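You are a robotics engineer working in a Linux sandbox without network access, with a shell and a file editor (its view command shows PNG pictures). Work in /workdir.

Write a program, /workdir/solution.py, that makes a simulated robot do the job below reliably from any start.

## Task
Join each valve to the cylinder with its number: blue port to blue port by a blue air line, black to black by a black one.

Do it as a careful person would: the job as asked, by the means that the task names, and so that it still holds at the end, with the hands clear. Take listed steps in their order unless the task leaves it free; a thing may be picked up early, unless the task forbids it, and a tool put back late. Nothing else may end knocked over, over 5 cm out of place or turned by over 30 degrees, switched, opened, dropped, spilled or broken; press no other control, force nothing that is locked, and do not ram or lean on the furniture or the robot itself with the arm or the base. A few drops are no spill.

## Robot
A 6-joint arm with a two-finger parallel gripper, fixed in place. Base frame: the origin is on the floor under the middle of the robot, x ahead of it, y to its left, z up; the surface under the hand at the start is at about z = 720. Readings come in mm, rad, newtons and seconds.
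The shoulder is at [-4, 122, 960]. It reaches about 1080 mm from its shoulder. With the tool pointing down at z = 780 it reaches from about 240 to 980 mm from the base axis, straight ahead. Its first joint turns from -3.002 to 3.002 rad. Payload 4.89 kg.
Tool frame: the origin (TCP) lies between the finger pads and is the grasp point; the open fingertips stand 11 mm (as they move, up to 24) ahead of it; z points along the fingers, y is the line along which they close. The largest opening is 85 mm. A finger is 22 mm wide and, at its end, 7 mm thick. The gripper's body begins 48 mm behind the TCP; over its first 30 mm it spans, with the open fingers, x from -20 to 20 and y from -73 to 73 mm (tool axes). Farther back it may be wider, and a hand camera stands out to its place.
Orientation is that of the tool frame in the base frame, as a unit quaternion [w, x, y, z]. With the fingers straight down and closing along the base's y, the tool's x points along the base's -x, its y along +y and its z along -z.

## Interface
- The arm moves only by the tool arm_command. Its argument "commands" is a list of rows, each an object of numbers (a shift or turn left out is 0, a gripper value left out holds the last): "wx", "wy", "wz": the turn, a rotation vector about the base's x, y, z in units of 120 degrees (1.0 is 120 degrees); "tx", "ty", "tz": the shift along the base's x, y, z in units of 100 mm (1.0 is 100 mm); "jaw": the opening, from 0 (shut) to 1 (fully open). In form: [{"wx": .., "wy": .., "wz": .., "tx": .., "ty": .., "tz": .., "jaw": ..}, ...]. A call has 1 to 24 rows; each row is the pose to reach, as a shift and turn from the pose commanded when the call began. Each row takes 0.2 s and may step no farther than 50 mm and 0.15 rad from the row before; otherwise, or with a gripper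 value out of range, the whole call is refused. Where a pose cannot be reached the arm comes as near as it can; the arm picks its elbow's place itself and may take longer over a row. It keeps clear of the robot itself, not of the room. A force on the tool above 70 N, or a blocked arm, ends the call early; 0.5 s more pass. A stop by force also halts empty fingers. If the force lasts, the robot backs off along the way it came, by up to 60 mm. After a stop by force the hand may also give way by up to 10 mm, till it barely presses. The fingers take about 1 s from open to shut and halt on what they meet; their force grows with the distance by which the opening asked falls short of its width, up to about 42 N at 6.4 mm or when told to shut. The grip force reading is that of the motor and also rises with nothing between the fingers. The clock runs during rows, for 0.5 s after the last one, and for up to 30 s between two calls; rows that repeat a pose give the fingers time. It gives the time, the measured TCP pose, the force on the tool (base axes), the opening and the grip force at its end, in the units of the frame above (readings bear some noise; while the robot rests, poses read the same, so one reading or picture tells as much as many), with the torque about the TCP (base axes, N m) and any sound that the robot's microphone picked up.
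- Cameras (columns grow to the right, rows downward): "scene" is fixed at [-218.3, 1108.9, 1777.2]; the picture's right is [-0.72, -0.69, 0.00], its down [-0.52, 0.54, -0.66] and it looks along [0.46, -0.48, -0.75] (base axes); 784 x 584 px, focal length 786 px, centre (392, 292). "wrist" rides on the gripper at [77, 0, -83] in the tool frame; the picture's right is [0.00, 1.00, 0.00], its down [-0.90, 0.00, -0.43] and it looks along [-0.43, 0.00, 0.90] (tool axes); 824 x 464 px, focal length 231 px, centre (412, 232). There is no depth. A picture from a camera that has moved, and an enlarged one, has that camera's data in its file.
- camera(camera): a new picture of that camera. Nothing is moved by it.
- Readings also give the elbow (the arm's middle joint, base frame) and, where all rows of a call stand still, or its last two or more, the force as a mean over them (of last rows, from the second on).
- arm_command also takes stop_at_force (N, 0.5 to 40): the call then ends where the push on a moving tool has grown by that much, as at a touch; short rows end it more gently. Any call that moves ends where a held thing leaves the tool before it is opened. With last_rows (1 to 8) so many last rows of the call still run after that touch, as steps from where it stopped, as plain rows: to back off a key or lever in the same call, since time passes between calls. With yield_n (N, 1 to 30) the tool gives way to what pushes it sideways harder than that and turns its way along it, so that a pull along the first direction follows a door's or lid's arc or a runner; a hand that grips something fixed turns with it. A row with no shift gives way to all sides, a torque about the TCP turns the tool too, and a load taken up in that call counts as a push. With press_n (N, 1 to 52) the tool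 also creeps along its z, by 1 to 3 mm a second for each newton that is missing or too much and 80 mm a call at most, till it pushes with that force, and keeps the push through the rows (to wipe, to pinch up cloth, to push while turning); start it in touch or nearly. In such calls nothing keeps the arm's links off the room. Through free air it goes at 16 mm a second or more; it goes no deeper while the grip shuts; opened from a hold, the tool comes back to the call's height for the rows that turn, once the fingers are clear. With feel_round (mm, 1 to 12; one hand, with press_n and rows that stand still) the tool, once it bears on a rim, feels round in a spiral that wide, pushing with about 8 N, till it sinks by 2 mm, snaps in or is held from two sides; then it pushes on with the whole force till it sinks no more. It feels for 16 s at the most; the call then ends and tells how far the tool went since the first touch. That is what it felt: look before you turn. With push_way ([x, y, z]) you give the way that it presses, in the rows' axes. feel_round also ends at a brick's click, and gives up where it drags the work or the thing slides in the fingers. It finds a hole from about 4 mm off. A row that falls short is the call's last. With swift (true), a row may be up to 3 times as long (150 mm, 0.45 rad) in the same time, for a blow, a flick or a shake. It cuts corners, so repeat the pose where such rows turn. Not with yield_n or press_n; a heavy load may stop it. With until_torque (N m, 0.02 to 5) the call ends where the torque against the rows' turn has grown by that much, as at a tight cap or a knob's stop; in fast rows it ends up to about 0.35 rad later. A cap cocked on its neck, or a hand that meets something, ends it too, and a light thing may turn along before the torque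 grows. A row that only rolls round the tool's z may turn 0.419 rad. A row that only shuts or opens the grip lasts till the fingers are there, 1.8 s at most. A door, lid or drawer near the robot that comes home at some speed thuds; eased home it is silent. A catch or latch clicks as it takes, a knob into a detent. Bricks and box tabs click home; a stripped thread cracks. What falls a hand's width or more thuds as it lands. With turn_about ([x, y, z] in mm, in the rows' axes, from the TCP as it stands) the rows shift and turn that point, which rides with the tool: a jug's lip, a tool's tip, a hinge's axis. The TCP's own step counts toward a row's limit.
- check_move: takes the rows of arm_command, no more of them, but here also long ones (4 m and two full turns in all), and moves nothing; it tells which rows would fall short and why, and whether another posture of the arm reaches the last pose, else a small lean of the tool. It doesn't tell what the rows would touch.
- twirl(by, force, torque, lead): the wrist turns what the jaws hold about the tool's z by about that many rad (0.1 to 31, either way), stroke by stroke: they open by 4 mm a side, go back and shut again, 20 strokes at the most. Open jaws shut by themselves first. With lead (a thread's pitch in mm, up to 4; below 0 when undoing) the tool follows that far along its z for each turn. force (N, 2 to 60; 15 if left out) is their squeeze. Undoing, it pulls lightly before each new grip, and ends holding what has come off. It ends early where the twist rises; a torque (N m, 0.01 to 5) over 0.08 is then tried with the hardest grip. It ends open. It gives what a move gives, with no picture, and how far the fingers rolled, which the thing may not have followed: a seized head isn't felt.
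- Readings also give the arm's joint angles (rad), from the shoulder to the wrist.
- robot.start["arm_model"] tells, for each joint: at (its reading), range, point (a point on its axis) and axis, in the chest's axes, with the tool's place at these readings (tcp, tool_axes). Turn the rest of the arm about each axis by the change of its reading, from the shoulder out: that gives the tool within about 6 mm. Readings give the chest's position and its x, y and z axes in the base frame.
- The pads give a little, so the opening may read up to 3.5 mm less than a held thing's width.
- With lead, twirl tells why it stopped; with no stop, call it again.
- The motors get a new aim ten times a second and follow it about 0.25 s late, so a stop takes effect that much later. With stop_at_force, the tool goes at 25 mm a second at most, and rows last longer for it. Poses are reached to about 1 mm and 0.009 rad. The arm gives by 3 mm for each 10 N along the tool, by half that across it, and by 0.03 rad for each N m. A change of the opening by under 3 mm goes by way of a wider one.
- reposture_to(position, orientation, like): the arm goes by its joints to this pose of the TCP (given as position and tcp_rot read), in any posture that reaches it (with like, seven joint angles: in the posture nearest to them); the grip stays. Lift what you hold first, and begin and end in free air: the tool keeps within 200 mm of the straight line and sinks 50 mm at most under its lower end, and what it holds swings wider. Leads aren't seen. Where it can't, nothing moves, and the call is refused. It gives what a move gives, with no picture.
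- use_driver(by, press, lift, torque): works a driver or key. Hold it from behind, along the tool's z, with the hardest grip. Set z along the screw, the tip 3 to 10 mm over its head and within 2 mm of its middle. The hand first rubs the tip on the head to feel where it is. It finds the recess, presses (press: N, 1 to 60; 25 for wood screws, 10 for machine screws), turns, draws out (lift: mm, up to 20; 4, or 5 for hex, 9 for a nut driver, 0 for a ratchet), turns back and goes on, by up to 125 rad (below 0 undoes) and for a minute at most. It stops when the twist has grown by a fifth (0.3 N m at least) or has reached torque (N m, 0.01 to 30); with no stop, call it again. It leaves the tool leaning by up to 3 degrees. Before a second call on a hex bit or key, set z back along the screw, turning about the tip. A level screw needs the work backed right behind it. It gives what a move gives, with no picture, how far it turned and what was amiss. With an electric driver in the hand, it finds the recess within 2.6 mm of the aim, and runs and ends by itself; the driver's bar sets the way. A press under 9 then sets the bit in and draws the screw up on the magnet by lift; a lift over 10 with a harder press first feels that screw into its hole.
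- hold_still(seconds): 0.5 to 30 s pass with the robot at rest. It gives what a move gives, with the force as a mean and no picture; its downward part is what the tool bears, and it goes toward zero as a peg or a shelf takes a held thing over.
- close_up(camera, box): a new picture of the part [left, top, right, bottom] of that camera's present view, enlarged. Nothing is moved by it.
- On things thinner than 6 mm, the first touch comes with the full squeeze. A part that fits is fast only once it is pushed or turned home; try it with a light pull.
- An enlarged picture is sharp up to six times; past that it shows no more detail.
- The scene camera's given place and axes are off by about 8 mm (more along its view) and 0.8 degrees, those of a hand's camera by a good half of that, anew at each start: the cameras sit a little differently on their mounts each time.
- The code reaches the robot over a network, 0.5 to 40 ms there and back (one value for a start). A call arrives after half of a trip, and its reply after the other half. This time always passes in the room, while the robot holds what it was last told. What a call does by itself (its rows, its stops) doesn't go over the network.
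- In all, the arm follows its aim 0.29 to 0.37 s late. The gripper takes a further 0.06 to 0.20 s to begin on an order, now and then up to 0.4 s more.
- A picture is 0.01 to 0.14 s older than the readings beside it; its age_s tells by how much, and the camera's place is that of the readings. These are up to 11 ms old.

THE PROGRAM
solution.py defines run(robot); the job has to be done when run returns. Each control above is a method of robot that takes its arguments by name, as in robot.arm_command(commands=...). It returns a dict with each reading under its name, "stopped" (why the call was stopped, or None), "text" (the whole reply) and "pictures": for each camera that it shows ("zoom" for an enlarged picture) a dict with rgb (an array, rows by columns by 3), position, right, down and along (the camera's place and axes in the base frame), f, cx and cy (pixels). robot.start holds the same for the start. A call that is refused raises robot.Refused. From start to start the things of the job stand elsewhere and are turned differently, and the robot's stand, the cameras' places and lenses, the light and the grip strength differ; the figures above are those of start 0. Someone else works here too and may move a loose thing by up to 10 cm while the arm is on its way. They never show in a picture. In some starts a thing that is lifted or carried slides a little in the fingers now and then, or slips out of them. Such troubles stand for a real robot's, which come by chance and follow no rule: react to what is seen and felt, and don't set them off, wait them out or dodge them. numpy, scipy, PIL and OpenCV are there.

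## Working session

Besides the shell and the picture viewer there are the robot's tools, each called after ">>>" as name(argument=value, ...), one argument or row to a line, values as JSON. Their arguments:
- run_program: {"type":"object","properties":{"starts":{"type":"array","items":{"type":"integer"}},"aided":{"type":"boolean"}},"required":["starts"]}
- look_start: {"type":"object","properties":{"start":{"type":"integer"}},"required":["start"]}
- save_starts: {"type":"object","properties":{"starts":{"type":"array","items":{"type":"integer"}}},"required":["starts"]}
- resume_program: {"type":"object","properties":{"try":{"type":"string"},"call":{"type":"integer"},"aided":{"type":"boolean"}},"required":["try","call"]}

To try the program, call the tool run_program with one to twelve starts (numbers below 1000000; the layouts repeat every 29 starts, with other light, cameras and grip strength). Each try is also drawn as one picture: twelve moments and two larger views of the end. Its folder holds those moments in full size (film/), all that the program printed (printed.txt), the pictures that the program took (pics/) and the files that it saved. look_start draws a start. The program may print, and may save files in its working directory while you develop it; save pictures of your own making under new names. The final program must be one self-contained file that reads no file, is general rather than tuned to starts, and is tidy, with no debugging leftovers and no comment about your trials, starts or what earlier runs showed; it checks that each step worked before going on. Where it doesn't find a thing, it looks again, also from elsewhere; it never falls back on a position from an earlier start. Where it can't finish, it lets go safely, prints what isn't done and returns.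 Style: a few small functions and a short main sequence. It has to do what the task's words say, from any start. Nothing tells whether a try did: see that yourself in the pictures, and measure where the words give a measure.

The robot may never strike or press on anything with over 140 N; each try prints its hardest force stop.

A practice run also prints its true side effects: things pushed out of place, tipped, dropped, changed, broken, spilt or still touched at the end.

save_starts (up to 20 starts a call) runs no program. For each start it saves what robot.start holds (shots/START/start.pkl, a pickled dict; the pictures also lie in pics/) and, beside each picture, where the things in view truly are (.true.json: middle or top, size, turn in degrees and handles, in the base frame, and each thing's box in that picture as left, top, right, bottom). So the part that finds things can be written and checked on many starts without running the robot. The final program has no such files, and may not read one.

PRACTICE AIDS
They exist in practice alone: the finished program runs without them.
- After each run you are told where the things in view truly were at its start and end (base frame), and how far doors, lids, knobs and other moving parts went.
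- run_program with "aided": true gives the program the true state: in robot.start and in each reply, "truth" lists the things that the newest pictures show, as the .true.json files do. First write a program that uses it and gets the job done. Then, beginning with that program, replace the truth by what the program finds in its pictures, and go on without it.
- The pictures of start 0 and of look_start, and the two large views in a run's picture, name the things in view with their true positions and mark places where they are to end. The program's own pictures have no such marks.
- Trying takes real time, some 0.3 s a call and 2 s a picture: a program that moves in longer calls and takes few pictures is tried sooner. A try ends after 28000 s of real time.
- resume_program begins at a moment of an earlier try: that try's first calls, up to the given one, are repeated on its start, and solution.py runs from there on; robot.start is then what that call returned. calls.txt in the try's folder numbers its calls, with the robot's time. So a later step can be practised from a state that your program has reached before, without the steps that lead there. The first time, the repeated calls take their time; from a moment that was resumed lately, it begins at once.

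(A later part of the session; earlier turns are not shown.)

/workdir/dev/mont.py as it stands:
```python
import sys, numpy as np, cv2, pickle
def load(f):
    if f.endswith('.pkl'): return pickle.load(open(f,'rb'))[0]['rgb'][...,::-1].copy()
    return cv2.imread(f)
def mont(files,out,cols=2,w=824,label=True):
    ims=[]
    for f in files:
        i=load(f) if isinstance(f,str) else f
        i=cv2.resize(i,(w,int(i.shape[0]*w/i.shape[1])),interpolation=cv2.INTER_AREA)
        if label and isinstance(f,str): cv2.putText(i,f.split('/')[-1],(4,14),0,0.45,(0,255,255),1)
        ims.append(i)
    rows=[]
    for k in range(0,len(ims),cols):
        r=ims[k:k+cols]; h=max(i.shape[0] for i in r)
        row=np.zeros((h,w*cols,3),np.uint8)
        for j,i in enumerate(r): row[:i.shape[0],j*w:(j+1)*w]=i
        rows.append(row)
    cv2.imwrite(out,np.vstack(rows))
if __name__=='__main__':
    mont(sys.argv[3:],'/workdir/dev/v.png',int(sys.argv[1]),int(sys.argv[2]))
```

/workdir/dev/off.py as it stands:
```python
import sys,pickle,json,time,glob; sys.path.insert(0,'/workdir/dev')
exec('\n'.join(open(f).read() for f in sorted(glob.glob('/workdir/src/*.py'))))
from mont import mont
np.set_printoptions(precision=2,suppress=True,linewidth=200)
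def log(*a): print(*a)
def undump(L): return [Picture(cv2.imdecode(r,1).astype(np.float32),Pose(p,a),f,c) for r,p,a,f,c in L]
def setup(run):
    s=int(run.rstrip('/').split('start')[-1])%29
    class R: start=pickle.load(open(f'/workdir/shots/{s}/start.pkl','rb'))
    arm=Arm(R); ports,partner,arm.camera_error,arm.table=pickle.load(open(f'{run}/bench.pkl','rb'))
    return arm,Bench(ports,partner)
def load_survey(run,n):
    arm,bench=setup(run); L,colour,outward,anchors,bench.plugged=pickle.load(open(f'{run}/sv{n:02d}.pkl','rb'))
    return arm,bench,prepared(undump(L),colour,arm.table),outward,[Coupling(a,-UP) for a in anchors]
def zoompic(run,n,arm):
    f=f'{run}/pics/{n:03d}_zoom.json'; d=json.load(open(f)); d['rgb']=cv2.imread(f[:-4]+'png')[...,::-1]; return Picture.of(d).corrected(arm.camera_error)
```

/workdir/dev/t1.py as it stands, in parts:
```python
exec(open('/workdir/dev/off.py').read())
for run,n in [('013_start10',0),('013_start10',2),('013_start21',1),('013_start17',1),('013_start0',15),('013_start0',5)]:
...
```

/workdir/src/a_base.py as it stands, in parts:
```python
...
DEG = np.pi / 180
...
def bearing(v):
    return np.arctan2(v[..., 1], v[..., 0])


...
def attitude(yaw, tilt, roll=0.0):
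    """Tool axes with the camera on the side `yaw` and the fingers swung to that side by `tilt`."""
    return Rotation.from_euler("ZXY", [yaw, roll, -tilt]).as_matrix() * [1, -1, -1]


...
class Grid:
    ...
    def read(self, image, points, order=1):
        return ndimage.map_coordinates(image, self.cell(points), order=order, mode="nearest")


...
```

>>> run_program(
  starts=[10,17,21,25],
)

```text
start 10: the program ran to its end; ended at 1364 s after 463 calls; force stops 0; side effects: none; picture: runs/014_start10/film.png
truly, at the start (base frame, mm): air line middle [178.0, 681.0, 723.0]; hose coupling middle [235.0, 580.0, 727.0], turned 35.0 degrees; hose coupling middle [271.0, 605.0, 727.0], turned -145.0 degrees; air line middle [102.0, 708.0, 723.0]; hose coupling middle [160.0, 602.0, 727.0], turned 41.0 degrees; hose coupling middle [195.0, 630.0, 727.0], turned 42.0 degrees; air line middle [37.0, 661.0, 723.0]; hose coupling middle [90.0, 553.0, 727.0], turned 38.0 degrees; hose coupling middle [126.0, 579.0, 727.0], turned -144.0 degrees; air line middle [207.0, 783.0, 723.0]; hose coupling middle [267.0, 678.0, 727.0], turned 41.0 degrees; hose coupling middle [301.0, 707.0, 727.0], turned -140.0 degrees; air line middle [453.0, 274.0, 723.0]; hose coupling middle [409.0, 368.0, 727.0], turned -145.0 degrees; hose coupling middle [443.0, 397.0, 727.0], turned 41.0 degrees; air line middle [589.0, 258.0, 723.0]
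truly, at the end (base frame, mm): air line middle [310.0, 559.0, 791.0]; hose coupling middle [311.0, 436.0, 774.0], turned -127.0 degrees; hose coupling middle [339.0, 639.0, 780.0], turned -65.0 degrees; air line middle [419.0, 453.0, 830.0]; hose coupling middle [280.0, 467.0, 774.0], turned -128.0 degrees; hose coupling middle [484.0, 495.0, 780.0], turned 77.0 degrees; air line middle [367.0, 524.0, 805.0]; hose coupling middle [436.0, 543.0, 780.0], turned -47.0 degrees; hose coupling middle [342.0, 405.0, 774.0], turned -38.0 degrees; air line middle [351.0, 501.0, 827.0]; hose coupling middle [249.0, 498.0, 774.0], turned -128.0 degrees; hose coupling middle [388.0, 591.0, 780.0], turned -173.0 degrees; air line middle [416.0, 545.0, 792.0]; hose coupling middle [511.0, 523.0, 780.0], turned -126.0 degrees; hose coupling middle [308.0, 495.0, 774.0], turned 36.0 degrees; air line middle [416.0, 554.0, 821.0]

start 17: the program ran to its end; ended at 1548 s after 536 calls; force stops 0; side effects: none; picture: runs/014_start17/film.png
truly, at the start (base frame, mm): air line middle [229.0, 693.0, 723.0]; hose coupling middle [299.0, 592.0, 727.0], turned 52.0 degrees; hose coupling middle [327.0, 627.0, 727.0], turned -128.0 degrees; air line middle [139.0, 687.0, 723.0]; hose coupling middle [224.0, 603.0, 727.0], turned 53.0 degrees; hose coupling middle [243.0, 627.0, 727.0], turned -128.0 degrees; air line middle [53.0, 623.0, 724.0]; hose coupling middle [141.0, 543.0, 728.0], turned -85.0 degrees; hose coupling middle [160.0, 587.0, 727.0], turned 80.0 degrees; air line middle [272.0, 746.0, 723.0]; hose coupling middle [352.0, 655.0, 727.0], turned 53.0 degrees; hose coupling middle [379.0, 690.0, 727.0], turned -129.0 degrees; air line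 middle [592.0, 137.0, 724.0]; hose coupling middle [472.0, 153.0, 727.0], turned -111.0 degrees; hose coupling middle [490.0, 207.0, 727.0], turned -113.0 degrees; air line middle [542.0, 206.0, 724.0]
truly, at the end (base frame, mm): air line middle [458.0, 463.0, 806.0]; hose coupling middle [382.0, 365.0, 774.0], turned -157.0 degrees; hose coupling middle [410.0, 568.0, 780.0], turned -58.0 degrees; air line middle [486.0, 389.0, 803.0]; hose coupling middle [351.0, 396.0, 774.0], turned -148.0 degrees; hose coupling middle [554.0, 424.0, 780.0], turned 44.0 degrees; air line middle [423.0, 442.0, 814.0]; hose coupling middle [507.0, 472.0, 780.0], turned -162.0 degrees; hose coupling middle [413.0, 334.0, 774.0], turned 107.0 degrees; air line middle [399.0, 466.0, 879.0]; hose coupling middle [320.0, 427.0, 774.0], turned -127.0 degrees; hose coupling middle [457.0, 521.0, 781.0], turned -107.0 degrees; air line middle [495.0, 491.0, 811.0]; hose coupling middle [411.0, 393.0, 774.0], turned 33.0 degrees; hose coupling middle [438.0, 596.0, 780.0], turned 36.0 degrees; air line middle [538.0, 404.0, 782.0]
534 the coupling slipped out of the fingers

start 21: the program ran to its end; ended at 1285 s after 462 calls; force stops 0; side effects: none; picture: runs/014_start21/film.png
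truly, at the start (base frame, mm): air line middle [329.0, 766.0, 723.0]; hose coupling middle [377.0, 655.0, 727.0], turned 35.0 degrees; hose coupling middle [414.0, 680.0, 727.0], turned -147.0 degrees; air line middle [196.0, 568.0, 725.0]; hose coupling middle [293.0, 495.0, 727.0], turned 72.0 degrees; hose coupling middle [308.0, 537.0, 727.0], turned -110.0 degrees; air line middle [185.0, 691.0, 723.0]; hose coupling middle [225.0, 578.0, 727.0], turned 32.0 degrees; hose coupling middle [264.0, 600.0, 727.0], turned -150.0 degrees; air line middle [462.0, 872.0, 723.0]; hose coupling middle [525.0, 770.0, 727.0], turned 42.0 degrees; hose coupling middle [559.0, 799.0, 727.0], turned -139.0 degrees; air line middle [531.0, 212.0, 722.0]; hose coupling middle [484.0, 324.0, 727.0], turned 12.0 degrees; hose coupling middle [528.0, 334.0, 727.0], turned 12.0 degrees; air line middle [756.0, 256.0, 723.0]
truly, at the end (base frame, mm): air line middle [562.0, 454.0, 835.0]; hose coupling middle [421.0, 466.0, 774.0], turned -129.0 degrees; hose coupling middle [625.0, 495.0, 780.0], turned 75.0 degrees; air line middle [532.0, 507.0, 808.0]; hose coupling middle [484.0, 404.0, 774.0], turned -64.0 degrees; hose coupling middle [577.0, 543.0, 780.0], turned -57.0 degrees; air line middle [525.0, 541.0, 820.0]; hose coupling middle [481.0, 639.0, 780.0], turned 170.0 degrees; hose coupling middle [452.0, 435.0, 774.0], turned -129.0 degrees; air line middle [490.0, 508.0, 848.0]; hose coupling middle [390.0, 498.0, 774.0], turned -120.0 degrees; hose coupling middle [528.0, 592.0, 781.0], turned -122.0 degrees; air line middle [469.0, 605.0, 814.0]; hose coupling middle [481.0, 464.0, 774.0], turned 50.0 degrees; hose coupling middle [508.0, 667.0, 781.0], turned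 -161.0 degrees; air line middle [557.0, 558.0, 796.0]

start 25: the program ran to its end; ended at 1335 s after 479 calls; force stops 0; side effects: none; picture: runs/014_start25/film.png
truly, at the start (base frame, mm): air line middle [243.0, 852.0, 723.0]; hose coupling middle [336.0, 775.0, 727.0], turned 62.0 degrees; hose coupling middle [358.0, 814.0, 727.0], turned -120.0 degrees; air line middle [174.0, 686.0, 723.0]; hose coupling middle [248.0, 590.0, 727.0], turned 49.0 degrees; hose coupling middle [278.0, 624.0, 727.0], turned -133.0 degrees; air line middle [267.0, 780.0, 723.0]; hose coupling middle [348.0, 696.0, 727.0], turned 45.0 degrees; hose coupling middle [379.0, 727.0, 727.0], turned -136.0 degrees; air line middle [389.0, 904.0, 723.0]; hose coupling middle [503.0, 864.0, 727.0], turned 83.0 degrees; hose coupling middle [510.0, 909.0, 727.0], turned -99.0 degrees; air line middle [573.0, 304.0, 723.0]; hose coupling middle [475.0, 375.0, 727.0], turned -137.0 degrees; hose coupling middle [507.0, 406.0, 727.0], turned -145.0 degrees; air line middle [781.0, 430.0, 723.0]
truly, at the end (base frame, mm): air line middle [488.0, 630.0, 799.0]; hose coupling middle [386.0, 573.0, 774.0], turned -116.0 degrees; hose coupling middle [590.0, 601.0, 780.0], turned 41.0 degrees; air line middle [482.0, 612.0, 797.0]; hose coupling middle [448.0, 510.0, 774.0], turned -38.0 degrees; hose coupling middle [542.0, 649.0, 780.0], turned -41.0 degrees; air line middle [379.0, 658.0, 796.0]; hose coupling middle [417.0, 542.0, 774.0], turned -129.0 degrees; hose coupling middle [445.0, 746.0, 780.0], turned -53.0 degrees; air line middle [468.0, 608.0, 819.0]; hose coupling middle [493.0, 698.0, 780.0], turned 86.0 degrees; hose coupling middle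 [355.0, 604.0, 774.0], turned -124.0 degrees; air line middle [509.0, 683.0, 804.0]; hose coupling middle [617.0, 629.0, 780.0], turned 123.0 degrees; hose coupling middle [414.0, 602.0, 774.0], turned 37.0 degrees; air line middle [511.0, 663.0, 800.0]
```

```bash
cd /workdir; for s in 10 17 21 25; do echo == $s; grep -E "take|second|stopped|TROUBLE|caged|rest|pressed|plug|survey" runs/014_start$s/log.txt | sed -e 's/it sank and bears again, or is h//' -e 's/stopped in row//' -e 's/the force on the tool changed by as much as was asked; the commanded pos/FORCE/' | awk '{ if ($2=="survey") {printf "%s sv%s n=%d | ", $1,$3,gsub(/\(/,"(")} else if ($2=="pressed") {print $0} else printf "%s | ", substr($0,index($0,$2)) }' | cut -c1-330; done
```

```text
== 10
41 sv0 n=4 | take 32 0 24.00 True 0.00 | rest [ 138. -178.] | plug (0, 1, 3) -105 [ 0.5 -0.9 -0. ] | 112 pressed [ 0.9 -0.4 -0.5] snap   [-0.1  0.   9.2] 
134 sv1 n=4 | second [ 160.2 -226.8] 308.90 True | take 32 0 17 True 1.50 | stopped  7: FORCE [0.1 0.4 1.4] [409.6 262.1 742.1] | plug (1, 1, 2) 85 [0. 0. 0.] | 193 pressed [-0.2  1.3  0.1] snap   [-0.2  0.2  7.4] 
take 32 0 24.00 True 0.00 | stopped  7: FORCE [-0.4  0.2  0.3] [453.6 381.1 742. ] | rest [  58. -234.] | plug (0, 1, 2) -5 [ 0.7 -0.7 -0. ] | 274 pressed [-2.  -1.7  4.4] None   [-0.4 -0.3 10.4] "time_s: 274.1\nposition: [290.3, 480.3, 791.4]\ntcp_rot: [0.364, -0.312, 0.869, 0.127]\ncontact_force: [-0.7, 0.9, 1.1]\nmean force: 
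plug (0, 1, 2) -15 [-0.7 -0.7  0. ] | 297 pressed [ 1.5  0.9 -1.6] snap   [-0.5  0.1  9.4] 
320 sv2 n=3 | second [  73.  -241.5] 263.75 True | take 40 0 24.00 True 0.38 | plug (1, 1, 0) 105 [0. 0. 0.] | 378 pressed [-2.  -0.1  9. ] None  [-0.2 -0.3  7.4] "time_s: 378.1\nposition: [528.2, 510.5, 805.6]\ntcp_rot: [-0.077, 0.928, -0.244, -0.271]\ncontact_force: [2.0, -2.0, 7.8]\nmean force: [-0.23, -0.29, 7.39]\nmoment: [
plug (1, 1, 0) 155 [0.7 0.7 0. ] | 404 pressed [-3.4 -0.5 -1.2] snap   [ 0.1 -0.3  7.6] 
take 32 0 24.00 True 0.18 | rest [  58. -282.] | plug (0, 1, 1) -5 [ 0.7 -0.7 -0. ] | 484 pressed [ 1.7  1.2 -1.8] snap   [-0.3 -0.  10.3] 
508 sv3 n=2 | second [  28.  -294.8] 274.84 True | take 32 0 24.00 True 0.00 | plug (1, 1, 3) 155 [0. 0. 0.] | 563 pressed [0.4 0.2 0.7] snap   [-1.1  0.8  6.8] 
take 32 0 24.00 True 0.00 | rest [  58. -322.] | plug (0, 1, 0) -5 [ 0.7 -0.7 -0. ] | 648 pressed [ 1.   1.3 -2. ] snap   [-1.1 -0.2  9.8] 
672 sv4 n=1 | second [  49.4 -340.9] 275.12 True | take 32 0 24.00 True 0.00 | plug (1, 1, 1) 155 [0. 0. 0.] | 721 pressed [ 0.5  0.4 -0. ] snap   [0.3 1.4 8.8] 
743 sv5 n=4 | take 32 0 24.00 True 0.00 | rest [130. 194.] | plug (0, 0, 0) 95 [-0.8  0.6 -0. ] | 814 pressed [-0.5  0.7 -1.2] snap   [-0.7 -0.1  8.9] 
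836 sv6 n=4 | second [143.3 235.1] 303.98 True | take 32 0 24.00 True 0.00 | plug (1, 0, 1) 95 [0. 0. 0.] | 887 pressed [0.2 0.3 0.1] snap   [-0.9 -1.1  6.3] 
stopped  9: FORCE [-2.5  0.3 -1.3] [475.1 507.6 910.7] | take 32 0 24.00 True 0.35 | rest [ 66. 234.] | plug (0, 0, 1) 5 [-0.6  0.8 -0. ] | 967 pressed [ 0.3  0.9 -0.7] snap   [-0.6 -0.2  9.7] 
991 sv7 n=3 | second [ 74.  275.8] 299.08 True | take 32 0 24.00 True 1.76 | plug (1, 0, 3) -75 [0. 0. 0.] | 1038 pressed [ 0.3  0.4 -2. ] snap   [-0.3 -0.8  9.9] 
take 32 0 24.00 True 0.00 | rest [ 98. 282.] | plug (0, 0, 2) 5 [-0.7  0.7 -0. ] | 1115 pressed [ 1.2  1.2 -1. ] snap   [-0.  -0.2 10. ] 
1138 sv8 n=2 | second [ 76.  278.9] 258.23 True | take 32 0 24.00 True 0.00 | plug (1, 0, 0) 65 [0. 0. 0.] | 1193 pressed [ 0.1  1.7 -1.4] snap   [-0.7 -0.5  8.6] 
take 32 0 24.00 True 0.00 | rest [ 98. 322.] | plug (0, 0, 3) 5 [-0.7  0.7 -0. ] | 1268 pressed [ 0.7  0.7 -0.7] snap   [ 0.1 -0.2  8. ] 
1291 sv9 n=1 | second [ 72.3 266.4] 202.58 True | take 32 0 24.00 True 0.00 | plug (1, 0, 2) -95 [0. 0. 0.] | 1340 pressed [ 0.4 -0.4  0.6] snap   [-0.6 -0.7  7.3] 
== 17
40 sv0 n=4 | take 32 0 24.00 True 0.53 | rest [  66. -194.] | plug (0, 1, 3) -95 [ 0.7 -0.7 -0. ] | 115 pressed [ 0.8 -0.6 -0.6] snap   [-0.4 -0.1 10.3] 
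137 sv1 n=3 | 153 sv2 n=4 | second None None False | rest [  98. -226.] | rest [  66. -210.] | plug (0, 1, 3) -95 [ 0.6 -0.8 -0. ] | 232 pressed [-0.1  0.6  3.5] None   [-0.7 -0.7  7.7] "time_s: 232.4\nposition: [334.5, 471.4, 791.4]\ntcp_rot: [0.29, 0.404, 0.857, -0.136]\ncontact_force: [-0.6, -0.7, 2.9]\nmean force: [-0.73, -0
plug (0, 1, 3) -25 [-0.7 -0.7  0. ] | 255 pressed [1.7 0.8 0.4] snap   [-0.4 -0.1  7.7] 
278 sv3 n=4 | second [ 151.9 -197.2] 278.16 True | take 40 15 24.00 True 15.92 | caged 0.64 [ 1.2 -0.7  0. ] 20.78 | plug (1, 1, 2) -105 [0. 0. 0.] | 357 pressed [ 1.5 -1.2  0.5] snap   [-0.7 -0.3  7.7] 
take 32 0 24.00 True 0.00 | rest [  26. -242.] | plug (0, 1, 2) -5 [ 0.8 -0.6 -0. ] | 433 pressed [ 2.   1.7 -1.1] snap   [-0.1  0.7  7.6] 
458 sv4 n=3 | second [  23.3 -269.4] 293.93 True | take 32 0 24.00 True 0.00 | plug (1, 1, 0) 85 [0. 0. 0.] | 502 pressed [-0.   0.3  0.9] snap   [-1.4 -0.1  7.2] 
take 32 0 17 True 1.50 | rest [  34. -282.] | stopped  10: the held thing left the tool; the commanded pose is now the measured on [-0.8  0.3 -0.1] [513.2 172.5 876.6] | TROUBLE the coupling slipped out of the fingers | 554 sv5 n=2 | take 32 0 24.00 True 0.00 | rest [ -14. -266.] | plug (0, 1, 1) -5 [ 0.9 -0.5 -0. ] | 624 presse
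647 sv6 n=2 | second [ -28.2 -286.4] 279.28 True | take 32 0 24.00 True 0.00 | plug (1, 1, 3) 155 [0. 0. 0.] | 704 pressed [-2.2 -0.9 -0.5] snap   [-0.  -0.   7.8] 
take 105 0 17 False 27.69 | caged 0.63 [1.2 2.9 0. ] -6.57 | rest [  58. -322.] | plug (0, 1, 0) -5 [ 0.7 -0.7 -0. ] | 799 pressed [ 0.8  0.6 -0. ] snap   [0.3 0.2 7. ] 
822 sv7 n=1 | second [  38.4 -327.7] 262.78 True | take 32 0 24.00 True 0.00 | plug (1, 1, 1) 145 [0. 0. 0.] | 871 pressed [ 1.  -0.2  0.7] snap   [ 0.6 -0.1  7.2] 
893 sv8 n=4 | take 32 0 24.00 True 0.00 | rest [130. 194.] | plug (0, 0, 0) 95 [-0.8  0.6 -0. ] | 966 pressed [ 0.9 -0.7  4.1] None   [-0.1 -1.6  8.6] "time_s: 966.5\nposition: [429.5, 320.6, 789.4]\ntcp_rot: [-0.124, 0.874, -0.309, -0.353]\ncontact_force: [-0.7, 0.6, 2.4]\nmean force: [-0.07, -1.58, 8.64]\nmoment: [-0.06, -0.04
plug (0, 0, 0) 55 [-0.7 -0.7  0. ] | 996 pressed [-0.5  0.3  0. ] snap   [0.6 0.1 6.8] 
1018 sv9 n=4 | second [126.1 211.8] 278.77 True | take 40 0 24.00 True 0.38 | plug (1, 0, 1) 105 [0. 0. 0.] | 1081 pressed [ 1.1 -0.6  0.2] snap   [ 0.1 -0.8  8. ] 
stopped  6: FORCE [-2.2  0.2  0. ] [558.4 439.7 827.1] | take 32 0 24.00 True 0.00 | rest [ 98. 234.] | plug (0, 0, 1) -25 [-0.7  0.7 -0. ] | 1153 pressed [0.4 0.2 0.4] snap   [-0.6 -1.   7.1] 
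1178 sv10 n=3 | second [ 62.5 201.5] 226.90 True | take 48 0 24.00 True 1.51 | plug (1, 0, 3) -75 [0. 0. 0.] | 1221 pressed [ 1.8 -0.4  0.7] snap   [-0.3 -0.5  7.3] 
take 32 0 17 True 1.50 | rest [ 98. 282.] | plug (0, 0, 2) -15 [-0.7  0.7 -0. ] | 1297 pressed [1.  0.7 0. ] snap   [-0.5 -0.6  6.8] 
1321 sv11 n=2 | second [ 67.5 231.2] 211.95 True | take 32 0 24.00 True 0.00 | plug (1, 0, 0) 65 [0. 0. 0.] | 1373 pressed [ 0.4 -0.2  0.9] snap   [-1.  -0.3  6.3] 
take 32 0 24.00 True 0.00 | rest [ 98. 322.] | plug (0, 0, 3) 5 [-0.7  0.7 -0. ] | 1449 pressed [-0.  -0.3  1. ] snap   [-0.1 -0.8  7.2] 
1473 sv12 n=1 | second [ 73.3 319.6] 255.16 True | take 32 0 24.00 True 0.00 | plug (1, 0, 2) -95 [0. 0. 0.] | 1523 pressed [-0.8  0.7  1.3] snap   [-1.  -0.5 10. ] 
== 21
39 sv0 n=4 | take 32 0 24.00 True 0.00 | rest [  50. -194.] | plug (0, 1, 3) -85 [ 0.7 -0.7 -0. ] | 107 pressed [ 0.8 -0.8 -1.2] snap   [-0.4 -0.3  8.8] 
128 sv1 n=4 | second [  62.2 -242.1] 308.11 True | take 32 0 24.00 True 0.00 | plug (1, 1, 2) 85 [0. 0. 0.] | 175 pressed [-0.1  0.9 -0.1] snap   [-0.2  0.3  7.3] 
take 32 0 24.00 True 0.53 | rest [  58. -234.] | plug (0, 1, 2) -5 [ 0.7 -0.7 -0. ] | 251 pressed [ 1.2  0.7 -0.5] snap   [ 0.5 -0.3  6.7] 
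273 sv2 n=3 | second [  32.7 -208.2] 232.02 True | take 40 0 24.00 True 0.38 | plug (1, 1, 0) 75 [0. 0. 0.] | 314 pressed [0.5 0.1 1.3] snap   [-0.4  0.4  7.2] 
take 32 0 24.00 True 0.00 | rest [  58. -282.] | plug (0, 1, 1) -5 [ 0.7 -0.7 -0. ] | 394 pressed [1.  0.1 0.1] snap   [-0.2 -0.6  7.5] 
416 sv3 n=2 | second [  45.1 -292.2] 270.78 True | take 32 0 24.00 True 0.35 | plug (1, 1, 3) -65 [0. 0. 0.] | 470 pressed [ 0.8 -0.3  0. ] snap   [ 0.1 -0.8  8.6] 
take 32 -15 24.00 True 1.48 | rest [  58. -322.] | plug (0, 1, 0) -5 [ 0.7 -0.7 -0. ] | 550 pressed [ 1.7  1.2 -1.3] snap   [-0.2 -0.4 10.3] 
573 sv4 n=1 | second [  52.  -346.4] 280.59 True | take 32 0 24.00 True 0.00 | plug (1, 1, 1) 125 [0. 0. 0.] | 621 pressed [0.6 0.1 1.2] snap   [-0.5  0.4  6.9] 
642 sv5 n=4 | take 32 -15 24.00 True 1.20 | rest [ 50. 194.] | plug (0, 0, 0) 75 [-0.6  0.8 -0. ] | 713 pressed [-0.7  1.9 -0.7] snap   [-0.4  0.   9.9] 
734 sv6 n=4 | second [ 50.2 223.6] 294.12 True | take 40 0 24.00 True 0.38 | plug (1, 0, 1) 105 [0. 0. 0.] | 788 pressed [0.1 1.4 2.3] None   [-0.2  0.2 10.5] "time_s: 788.4\nposition: [595.0, 533.2, 792.7]\ntcp_rot: [-0.102, 0.883, -0.242, -0.389]\ncontact_force: [-1.5, -0.4, 1.9]\nmean force: [-0.22, 0.24, 10.53]\nmoment: [-0.
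plug (1, 0, 1) 45 [0.7 0.7 0. ] | 809 pressed [0.3 0.2 0.2] snap   [-0.3 -0.1  9.7] 
take 32 0 24.00 True 0.00 | rest [ 98. 234.] | plug (0, 0, 1) 5 [-0.7  0.7 -0. ] | 881 pressed [ 1.3  1.7 -1.4] snap   [-0.1  0.   9.7] 
903 sv7 n=3 | second [101.9 260.1] 282.11 True | take 32 0 24.00 True 0.00 | plug (1, 0, 3) -65 [0. 0. 0.] | 947 pressed [0.3 0.1 0.1] snap   [ 0.2 -0.7  7.1] 
take 32 0 24.00 True 0.00 | rest [ 98. 282.] | plug (0, 0, 2) 5 [-0.7  0.7 -0. ] | 1024 pressed [ 1.4  1.6 -1.3] snap   [-0.3 -0.3 10.3] 
1047 sv8 n=2 | second [ 76.5 246.9] 226.25 True | take 32 0 24.00 True 0.00 | plug (1, 0, 0) 65 [0. 0. 0.] | 1098 pressed [ 1.  -1.   1.5] snap   [ 0.7 -0.5  7.6] 
take 90 0 24.00 False 6.35 | caged 0.79 [ 9.3 -6.   0. ] -19.22 | rest [ 98. 322.] | plug (0, 0, 3) 15 [-0.7  0.7 -0. ] | 1191 pressed [ 0.2 -0.4 -0.2] snap   [-0.6 -0.   8.5] 
1214 sv9 n=1 | second [ 75.4 283.6] 219.18 True | take 32 0 24.00 True 0.00 | plug (1, 0, 2) -95 [0. 0. 0.] | 1260 pressed [ 0.2 -0.4  0.5] snap   [-0.9 -0.2  9.1] 
== 25
39 sv0 n=4 | take 32 0 24.00 True 0.00 | rest [  50. -194.] | plug (0, 1, 3) -85 [ 0.7 -0.7 -0. ] | 105 pressed [ 0.6 -0.5 -3. ] snap   [-0.6 -0.5 10.8] 
128 sv1 n=4 | second [  52.3 -237.1] 303.20 True | take 32 0 24.00 True 0.00 | plug (1, 1, 2) 85 [0. 0. 0.] | 178 pressed [ 0.5  0.3 -1.6] snap   [-0.2 -0.3  9.7] 
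take 32 0 24.00 True 0.00 | rest [  58. -234.] | plug (0, 1, 2) -5 [ 0.7 -0.7 -0. ] | 252 pressed [ 0.6  0.1 -0.1] snap   [-0.2 -0.6  8.7] 
276 sv2 n=3 | second [  67.2 -254.6] 276.65 True | take 32 0 24.00 True 0.00 | plug (1, 1, 0) 65 [0. 0. 0.] | 317 pressed [ 0.2 -0.   1.2] snap   [-0.8 -1.   9.2] 
take 40 0 24.00 True 0.38 | rest [  58. -282.] | plug (0, 1, 1) -15 [ 0.7 -0.7 -0. ] | 392 pressed [ 1.2  0.4 -2. ] snap   [-0.3 -0.3 10.1] 
414 sv3 n=2 | second [  41.1 -336.1] 314.75 True | take 32 0 24.00 True 0.00 | plug (1, 1, 3) -65 [0. 0. 0.] | 468 pressed [-1.5  0.8  4.5] None   [-0.7 -0.7  7.6] "time_s: 467.7\nposition: [453.7, 780.0, 795.8]\ntcp_rot: [0.345, 0.166, 0.922, -0.059]\ncontact_force: [0.5, -1.0, 1.4]\nmean force: [-0.69, -0.69, 7.63]\nmoment: [0
plug (1, 1, 3) -65 [0.7 0.7 0. ] | 486 pressed [-0.1 -0.3  1.1] snap   [-0.8 -0.4  6.7] 
take 32 -15 24.00 True 1.34 | rest [  58. -322.] | plug (0, 1, 0) -5 [ 0.7 -0.7 -0. ] | 562 pressed [ 1.   0.9 -0.8] snap   [-0.8 -0.2 10. ] 
585 sv4 n=1 | second [  24.8 -327.2] 263.76 True | take 32 0 24.00 True 0.00 | plug (1, 1, 1) 105 [0. 0. 0.] | 630 pressed [0.3 0.2 1.6] snap   [-0.2 -1.2  7.8] 
651 sv5 n=4 | take 32 0 24.00 True 0.00 | rest [130. 194.] | plug (0, 0, 0) 95 [-0.8  0.6 -0. ] | 718 pressed [0.3 0.1 0.4] snap   [ 1.2 -0.7  6.5] 
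739 sv6 n=4 | second [138.7 229.7] 298.03 True | take 40 0 24.00 True 0.38 | plug (1, 0, 1) 105 [0. 0. 0.] | 792 pressed [0.2 0.7 2.6] None   [ 0.2 -0.2  9.3] "time_s: 792.4\nposition: [558.3, 640.3, 794.4]\ntcp_rot: [-0.098, 0.883, -0.238, -0.392]\ncontact_force: [-1.0, 0.6, -1.5]\nmean force: [0.21, -0.19, 9.28]\nmoment: [0.03
plug (1, 0, 1) 45 [0.7 0.7 0. ] | 813 pressed [0.4 1.7 0.9] snap   [0.6 0.8 7.7] 
stopped  5: FORCE [0.5 2.7 0.5] [542.  610.4 812.2] | take 32 0 24.00 True 0.00 | rest [ 98. 234.] | plug (0, 0, 1) 5 [-0.7  0.7 -0. ] | 887 pressed [ 1.5  1.  -1. ] snap   [-0.6 -0.4 10.4] 
911 sv7 n=3 | second [104.6 237.9] 260.00 True | take 32 0 24.00 True 0.00 | plug (1, 0, 3) -65 [0. 0. 0.] | 954 pressed [-0.5  0.5  1.2] snap   [-0.3 -1.2  7.3] 
take 32 0 24.00 True 0.00 | rest [ 98. 282.] | plug (0, 0, 2) 5 [-0.7  0.7 -0. ] | 1045 pressed [ 0.2 -0.   0.6] None  [-0.3 -0.3  6.8] "time_s: 1044.6\nposition: [373.7, 559.8, 787.0]\ntcp_rot: [0.284, -0.376, 0.874, 0.118]\ncontact_force: [-1.4, -0.3, 8.3]\nmean force: [-0.29, -0.33, 6.76]\nmoment: [0.08, -0.05, -0.01]\ngrippe
plug (0, 0, 2) 5 [-0.7 -0.7  0. ] | 1065 pressed [0.5 0.7 0.5] snap   [-0.7 -1.7  7.5] 
1087 sv8 n=2 | second [117.4 247.8] 226.40 True | take 32 0 24.00 True 0.00 | plug (1, 0, 0) 65 [0. 0. 0.] | 1140 pressed [ 0.   1.3 -0.5] snap   [-0.9 -0.3  8.9] 
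take 48 35 24.00 False 13.61 | caged 0.81 [ 9.4 -4.1  0. ] -7.36 | rest [ 98. 322.] | plug (0, 0, 3) 15 [-0.7  0.7 -0. ] | 1238 pressed [0.8 1.7 0.3] snap   [-0.7  0.   7.1] 
1261 sv9 n=1 | second [138.8 313.5] 250.34 True | take 32 0 24.00 True 0.00 | plug (1, 0, 2) -95 [0. 0. 0.] | 1309 pressed [0.3 0.2 0.1] snap   [-0.7 -0.3  7.1] 
```

```bash
cd /workdir && cat > dev/holds.py <<'E'
exec(open('/workdir/dev/off.py').read())
import re
np.set_printoptions(precision=1,suppress=True,linewidth=200,formatter={'float':lambda x:f'{x:5.1f}'})
def vecs(l): return [np.array(x.split(),float) for x in re.findall(r'\[([-\d. ]+)\]',l)]
for run in sys.argv[1:]:
    arm,bench=setup(run); print(run,arm.camera_error*[1,1,1,57,57,57]); H=[]; 
    for l in open(run+'/log.txt'):
        w=l.split()
        if w[1]=='take': sl=float(w[2])
        if w[1]=='grip': H=[]; prior=None; op=w[2]
        if w[1]=='hold':
            v=vecs(l); s=float(l.split(']')[1].split()[0])
            if prior is None: prior=v[1]-v[0]
            H.append((float(w[2]),v[1],s))
        if w[1]=='plug': key=l[l.index('('):l.index(')')+1]; lean=float(l.split(')')[1].split()[0])*DEG+bearing(bench.across)
        if w[1]=='pressed':
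            v=vecs(l); c,h,s=H[-1]; A=attitude(lean,-s*DEG); true=h-v[0]@A
            print(w[0].rjust(4),key,op,'snap' if 'snap' in l else 'FAIL',f'F{v[1][2]:5.1f} slant {sl:.0f}',*[f'{x[2]:.1f}' for x in H[-2:]],f'cl {c:.2f}','vis-prior',*[(x[1]-prior)[[0,2]] for x in H[-2:]],'true-prior',(true-prior), 'gapz',v[0][2])
E
python3 dev/holds.py runs/014_start10 runs/014_start17 runs/014_start21 runs/014_start25
```

```text
runs/014_start10 [  3.0   0.8   3.0  -0.1  -0.0   0.4]
 112 (0, 1, 3) 13.60 snap F  9.2 slant 32 32.4 38.1 cl 0.65 vis-prior [ -0.3   0.3] [ -0.5   0.9] true-prior [ -0.2  -0.6   0.0] gapz -0.5
 193 (1, 1, 2) 13.50 snap F  7.4 slant 32 31.7 31.8 cl 0.56 vis-prior [ -0.3   0.0] [ -0.3   0.2] true-prior [  0.7   0.4  -0.3] gapz 0.1
 274 (0, 1, 2) 13.60 FAIL F 10.4 slant 32 31.2 37.0 cl 0.58 vis-prior [  0.2   0.7] [ -0.8   1.7] true-prior [ -0.2  -0.5   6.8] gapz 4.4
 297 (0, 1, 2) 13.60 snap F  9.4 slant 32 37.1 36.7 cl 0.54 vis-prior [ -1.7   1.6] [ -1.7   0.9] true-prior [ -1.3  -0.5  -1.4] gapz -1.6
 378 (1, 1, 0) 13.10 FAIL F  7.4 slant 40 35.5 33.3 cl 0.59 vis-prior [ -3.8   5.9] [ -2.6   4.1] true-prior [  3.7  -1.4  10.7] gapz 9.0
 404 (1, 1, 0) 13.10 snap F  7.6 slant 40 32.7 32.6 cl 0.56 vis-prior [  0.0  -2.1] [ -2.0   1.2] true-prior [  0.2   0.9  -1.6] gapz -1.2
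 484 (0, 1, 1) 13.60 snap F 10.3 slant 32 32.5 34.9 cl 0.58 vis-prior [  0.3   1.4] [  0.0   2.3] true-prior [  0.7  -0.4  -0.4] gapz -1.8
 563 (1, 1, 3) 13.40 snap F  6.8 slant 32 29.4 31.4 cl 0.58 vis-prior [  0.8  -1.5] [ -0.3  -0.3] true-prior [ -0.3   0.5   0.5] gapz 0.7
 648 (0, 1, 0) 13.70 snap F  9.8 slant 32 33.2 32.5 cl 0.52 vis-prior [ -0.7   1.5] [ -0.2   0.8] true-prior [  0.1  -0.8  -1.7] gapz -2.0
 721 (1, 1, 1) 13.40 snap F  8.8 slant 32 29.6 30.9 cl 0.57 vis-prior [  0.6  -0.6] [  0.3   0.0] true-prior [ -0.2   0.3   0.3] gapz -0.0
 814 (0, 0, 0) 13.70 snap F  8.9 slant 32 31.2 36.2 cl 0.64 vis-prior [  0.4  -0.6] [ -0.3   0.5] true-prior [ -0.3   0.4  -1.0] gapz -1.2
 887 (1, 0, 1) 13.90 snap F  6.3 slant 32 33.0 33.5 cl 0.59 vis-prior [  0.1   0.4] [  0.2   0.6] true-prior [  0.3   0.4   0.7] gapz 0.1
 967 (0, 0, 1) 13.70 snap F  9.7 slant 32 35.5 35.7 cl 0.67 vis-prior [ -0.7   1.2] [ -0.5   0.5] true-prior [ -0.2  -0.5  -0.6] gapz -0.7
1038 (1, 0, 3) 13.50 snap F  9.9 slant 32 31.2 31.4 cl 0.63 vis-prior [  0.6  -0.2] [ -0.2   0.3] true-prior [ -1.2  -0.7  -1.4] gapz -2.0
1115 (0, 0, 2) 13.80 snap F 10.0 slant 32 32.7 34.3 cl 0.68 vis-prior [ -0.5   0.5] [ -0.9   0.9] true-prior [ -0.1  -0.5  -0.9] gapz -1.0
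1193 (1, 0, 0) 13.20 snap F  8.6 slant 32 36.3 33.9 cl 0.52 vis-prior [  0.1   0.7] [ -0.4   1.0] true-prior [  0.1   0.1  -1.0] gapz -1.4
1268 (0, 0, 3) 13.40 snap F  8.0 slant 32 34.5 31.9 cl 0.64 vis-prior [ -1.1   1.2] [ -0.7   0.7] true-prior [ -0.2  -0.4  -0.4] gapz -0.7
1340 (1, 0, 2) 13.10 snap F  7.3 slant 32 32.4 30.7 cl 0.60 vis-prior [ -1.3   0.9] [ -1.3   0.7] true-prior [ -0.5  -0.5   0.9] gapz 0.6
runs/014_start17 [ -0.0   2.8  -1.2   0.7   0.1  -0.2]
 115 (0, 1, 3) 13.50 snap F 10.3 slant 32 31.7 37.8 cl 0.57 vis-prior [ -0.1   0.2] [ -0.6   2.5] true-prior [ -0.2  -0.0   1.4] gapz -0.6
 232 (0, 1, 3) 13.70 FAIL F  7.7 slant 32 29.5 34.4 cl 0.63 vis-prior [ -0.5  -0.6] [ -1.7   1.4] true-prior [ -0.2  -0.0   4.6] gapz 3.5
 255 (0, 1, 3) 13.70 snap F  7.7 slant 32 33.5 28.8 cl 0.58 vis-prior [ -2.6   2.3] [ -1.8   0.4] true-prior [  0.0  -0.3  -0.2] gapz 0.4
 357 (1, 1, 2) 13.00 snap F  7.7 slant 40 32.3 31.6 cl 0.59 vis-prior [ -1.5   0.8] [ -1.6   0.9] true-prior [  0.2   0.0   0.4] gapz 0.5
 433 (0, 1, 2) 13.60 snap F  7.6 slant 32 34.5 35.0 cl 0.55 vis-prior [ -1.2   2.5] [ -1.0   2.5] true-prior [  0.5   0.1   0.1] gapz -1.1
 502 (1, 1, 0) 13.20 snap F  7.2 slant 32 31.1 31.5 cl 0.53 vis-prior [ -1.4  -3.5] [ -2.6  -1.8] true-prior [ -1.9   0.1  -1.2] gapz 0.9
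 624 (0, 1, 1) 13.50 snap F  7.5 slant 32 31.9 35.0 cl 0.58 vis-prior [ -1.0   1.8] [ -0.8   1.5] true-prior [ -0.7  -0.1   1.8] gapz 0.3
 704 (1, 1, 3) 13.90 snap F  7.8 slant 32 31.2 29.2 cl 0.54 vis-prior [ -2.4   3.6] [ -1.9   2.6] true-prior [ -0.1   0.3   1.0] gapz -0.5
 799 (0, 1, 0) 13.60 snap F  7.0 slant 105 30.6 30.6 cl 0.54 vis-prior [ -0.2   0.4] [ -0.7   1.8] true-prior [  0.2   0.1   1.3] gapz -0.0
 871 (1, 1, 1) 13.50 snap F  7.2 slant 32 31.4 36.3 cl 0.47 vis-prior [ -0.4   0.9] [ -0.3   0.9] true-prior [ -0.7   0.1   2.0] gapz 0.7
 966 (0, 0, 0) 13.70 FAIL F  8.6 slant 32 36.0 39.3 cl 0.64 vis-prior [ -0.8   1.0] [ -1.4   1.7] true-prior [  0.3   0.0   5.6] gapz 4.1
 996 (0, 0, 0) 13.70 snap F  6.8 slant 32 38.7 36.4 cl 0.62 vis-prior [ -0.8   0.3] [ -1.1   0.6] true-prior [ -0.8  -0.2   0.4] gapz 0.0
1081 (1, 0, 1) 13.50 snap F  8.0 slant 40 42.2 45.8 cl 0.46 vis-prior [  1.1   0.2] [  0.7   0.2] true-prior [ -0.0   0.2   1.2] gapz 0.2
1153 (0, 0, 1) 13.90 snap F  7.1 slant 32 37.2 32.3 cl 0.62 vis-prior [ -1.6   2.4] [ -0.5   0.7] true-prior [  0.1   0.0   0.8] gapz 0.4
1221 (1, 0, 3) 13.80 snap F  7.3 slant 48 46.5 44.8 cl 0.63 vis-prior [ -0.4   0.2] [ -1.6   1.2] true-prior [  0.1  -0.2   0.5] gapz 0.7
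1297 (0, 0, 2) 13.50 snap F  6.8 slant 32 34.6 32.9 cl 0.64 vis-prior [ -1.3   1.5] [ -0.9   1.4] true-prior [  0.1  -0.1   0.7] gapz 0.0
1373 (1, 0, 0) 13.70 snap F  6.3 slant 32 35.4 33.0 cl 0.56 vis-prior [ -0.3   2.4] [  0.4   1.4] true-prior [  0.6   0.1   2.3] gapz 0.9
1449 (0, 0, 3) 13.70 snap F  7.2 slant 32 32.7 29.4 cl 0.68 vis-prior [ -0.9   1.7] [  0.0  -0.4] true-prior [  0.3  -0.1   0.6] gapz 1.0
1523 (1, 0, 2) 13.20 snap F 10.0 slant 32 32.1 30.9 cl 0.51 vis-prior [ -0.2   0.9] [  0.0   0.6] true-prior [ -0.2   0.6   2.3] gapz 1.3
runs/014_start21 [ -1.5   5.8  -7.5  -0.6  -0.2   0.1]
 107 (0, 1, 3) 13.40 snap F  8.8 slant 32 28.7 29.9 cl 0.61 vis-prior [  0.2  -0.5] [ -0.6   1.4] true-prior [ -0.2  -0.0  -0.2] gapz -1.2
 175 (1, 1, 2) 13.30 snap F  7.3 slant 32 30.4 31.4 cl 0.59 vis-prior [  0.0   0.6] [ -0.7   1.8] true-prior [ -0.1   0.1   1.3] gapz -0.1
 251 (0, 1, 2) 13.60 snap F  6.7 slant 32 31.9 33.4 cl 0.55 vis-prior [  0.0   0.8] [ -0.8   2.0] true-prior [  0.1   0.1   0.8] gapz -0.5
 314 (1, 1, 0) 13.40 snap F  7.2 slant 40 36.6 36.8 cl 0.56 vis-prior [  1.1  -1.1] [  0.3   0.1] true-prior [  0.9  -0.0   1.2] gapz 1.3
 394 (0, 1, 1) 13.40 snap F  7.5 slant 32 37.0 31.9 cl 0.60 vis-prior [ -1.3   2.5] [ -1.1   2.0] true-prior [ -0.3   0.2   1.6] gapz 0.1
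 470 (1, 1, 3) 13.70 snap F  8.6 slant 32 34.9 37.5 cl 0.55 vis-prior [ -1.0   1.8] [ -1.0   2.5] true-prior [ -0.3   0.2   2.0] gapz 0.0
 550 (0, 1, 0) 13.30 snap F 10.3 slant 32 33.5 36.2 cl 0.57 vis-prior [ -1.1   2.8] [ -0.8   2.3] true-prior [  0.1  -0.0   0.0] gapz -1.3
 621 (1, 1, 1) 13.70 snap F  6.9 slant 32 31.1 29.7 cl 0.50 vis-prior [  0.2   0.1] [  0.1  -0.1] true-prior [  0.2   0.0   1.2] gapz 1.2
 713 (0, 0, 0) 13.70 snap F  9.9 slant 32 33.0 34.6 cl 0.64 vis-prior [ -1.4   1.6] [ -1.6   1.9] true-prior [ -0.4   0.0   0.2] gapz -0.7
 788 (1, 0, 1) 13.50 FAIL F 10.5 slant 40 38.3 39.2 cl 0.59 vis-prior [ -0.1   0.0] [ -0.5   0.8] true-prior [  1.4   0.7   2.2] gapz 2.3
 809 (1, 0, 1) 13.50 snap F  9.7 slant 40 46.6 48.1 cl 0.65 vis-prior [ -1.0   0.0] [ -0.9  -0.2] true-prior [ -0.6   0.3  -0.2] gapz 0.2
 881 (0, 0, 1) 13.60 snap F  9.7 slant 32 32.0 36.7 cl 0.66 vis-prior [ -0.9   1.8] [ -1.2   3.1] true-prior [ -0.3  -0.3   0.7] gapz -1.4
 947 (1, 0, 3) 13.50 snap F  7.1 slant 32 37.1 32.0 cl 0.64 vis-prior [ -3.8  -1.6] [ -3.2  -2.7] true-prior [ -2.9   0.0  -2.7] gapz 0.1
1024 (0, 0, 2) 13.40 snap F 10.3 slant 32 32.4 38.6 cl 0.64 vis-prior [ -1.3   2.0] [ -1.4   3.1] true-prior [ -0.6   0.1   0.8] gapz -1.3
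1098 (1, 0, 0) 13.40 snap F  7.6 slant 32 33.1 32.5 cl 0.62 vis-prior [  2.3   3.7] [  3.6   2.2] true-prior [  3.3   0.2   4.2] gapz 1.5
1191 (0, 0, 3) 13.90 snap F  8.5 slant 90 44.7 46.5 cl 0.68 vis-prior [ -0.3   1.6] [  0.5   0.6] true-prior [  0.2   0.2   0.6] gapz -0.2
1260 (1, 0, 2) 13.50 snap F  9.1 slant 32 33.2 32.5 cl 0.50 vis-prior [ -1.2   1.6] [ -1.1   1.4] true-prior [ -0.5   0.2   1.6] gapz 0.5
runs/014_start25 [ -0.4  -2.0   2.5  -0.1   0.1   0.2]
 105 (0, 1, 3) 13.60 snap F 10.8 slant 32 30.1 35.8 cl 0.67 vis-prior [  0.5   0.1] [ -0.7   1.5] true-prior [ -1.8  -0.7  -1.4] gapz -3.0
 178 (1, 1, 2) 13.60 snap F  9.7 slant 32 31.3 29.4 cl 0.54 vis-prior [ -0.4  -0.1] [  0.2  -0.5] true-prior [ -0.7   0.7  -1.8] gapz -1.6
 252 (0, 1, 2) 13.40 snap F  8.7 slant 32 32.8 34.9 cl 0.55 vis-prior [ -0.2   2.0] [  0.0   1.9] true-prior [  0.4  -0.3   1.5] gapz -0.1
 317 (1, 1, 0) 13.70 snap F  9.2 slant 32 31.5 39.5 cl 0.57 vis-prior [  0.3  -0.7] [  0.1   0.5] true-prior [  0.8   0.3   1.5] gapz 1.2
 392 (0, 1, 1) 13.40 snap F 10.1 slant 40 41.4 41.7 cl 0.59 vis-prior [ -0.3   1.0] [ -0.3   0.9] true-prior [ -0.7  -0.5  -1.4] gapz -2.0
 468 (1, 1, 3) 13.30 FAIL F  7.6 slant 32 31.0 38.6 cl 0.56 vis-prior [ -0.7   1.2] [ -0.5   1.7] true-prior [  1.0  -0.6   6.3] gapz 4.5
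 486 (1, 1, 3) 13.30 snap F  6.7 slant 32 31.3 37.2 cl 0.57 vis-prior [  0.1   0.0] [ -0.6   1.3] true-prior [  0.1  -0.4   2.2] gapz 1.1
 562 (0, 1, 0) 13.60 snap F 10.0 slant 32 31.7 36.7 cl 0.55 vis-prior [ -0.4   2.2] [ -0.1   2.0] true-prior [  0.5  -0.5   0.6] gapz -0.8
 630 (1, 1, 1) 13.90 snap F  7.8 slant 32 31.8 30.2 cl 0.43 vis-prior [ -1.1   0.2] [ -0.3  -0.8] true-prior [  0.4   0.4   0.7] gapz 1.6
 718 (0, 0, 0) 13.80 snap F  6.5 slant 32 32.0 37.7 cl 0.65 vis-prior [  0.0   0.1] [  0.1   0.6] true-prior [  0.2   0.7   1.0] gapz 0.4
 792 (1, 0, 1) 13.40 FAIL F  9.3 slant 40 40.7 43.6 cl 0.59 vis-prior [  0.8   0.6] [  1.0   0.4] true-prior [  2.9   1.0   2.2] gapz 2.6
 813 (1, 0, 1) 13.40 snap F  7.7 slant 40 47.2 42.9 cl 0.43 vis-prior [  0.0  -0.6] [ -1.0   0.1] true-prior [  0.9   0.1  -0.4] gapz 0.9
 887 (0, 0, 1) 13.60 snap F 10.4 slant 32 34.1 35.3 cl 0.69 vis-prior [ -0.4   0.4] [ -0.8   1.0] true-prior [  0.0  -0.3  -0.8] gapz -1.0
 954 (1, 0, 3) 13.30 snap F  7.3 slant 32 35.2 34.1 cl 0.66 vis-prior [  0.0   1.1] [  0.4   0.0] true-prior [  0.5  -0.7   1.4] gapz 1.2
1045 (0, 0, 2) 13.60 FAIL F  6.8 slant 32 34.5 33.6 cl 0.64 vis-prior [ -0.7   1.7] [ -0.4   0.5] true-prior [  0.0  -0.3   0.9] gapz 0.6
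1065 (0, 0, 2) 13.60 snap F  7.5 slant 32 34.1 33.7 cl 0.66 vis-prior [ -2.0  -0.2] [ -1.6  -0.9] true-prior [ -0.6  -0.7  -1.0] gapz 0.5
1140 (1, 0, 0) 13.50 snap F  8.9 slant 32 35.4 37.4 cl 0.57 vis-prior [ -0.2   0.9] [  0.1   1.5] true-prior [  0.8   0.5   0.4] gapz -0.5
1238 (0, 0, 3) 13.50 snap F  7.1 slant 48 44.4 44.9 cl 0.71 vis-prior [  7.6   8.4] [  7.7   8.6] true-prior [  9.2   0.3   7.5] gapz 0.3
1309 (1, 0, 2) 13.40 snap F  7.1 slant 32 30.2 38.3 cl 0.46 vis-prior [ -0.3  -0.7] [ -0.5   1.4] true-prior [ -0.4  -0.6   1.5] gapz 0.1
```

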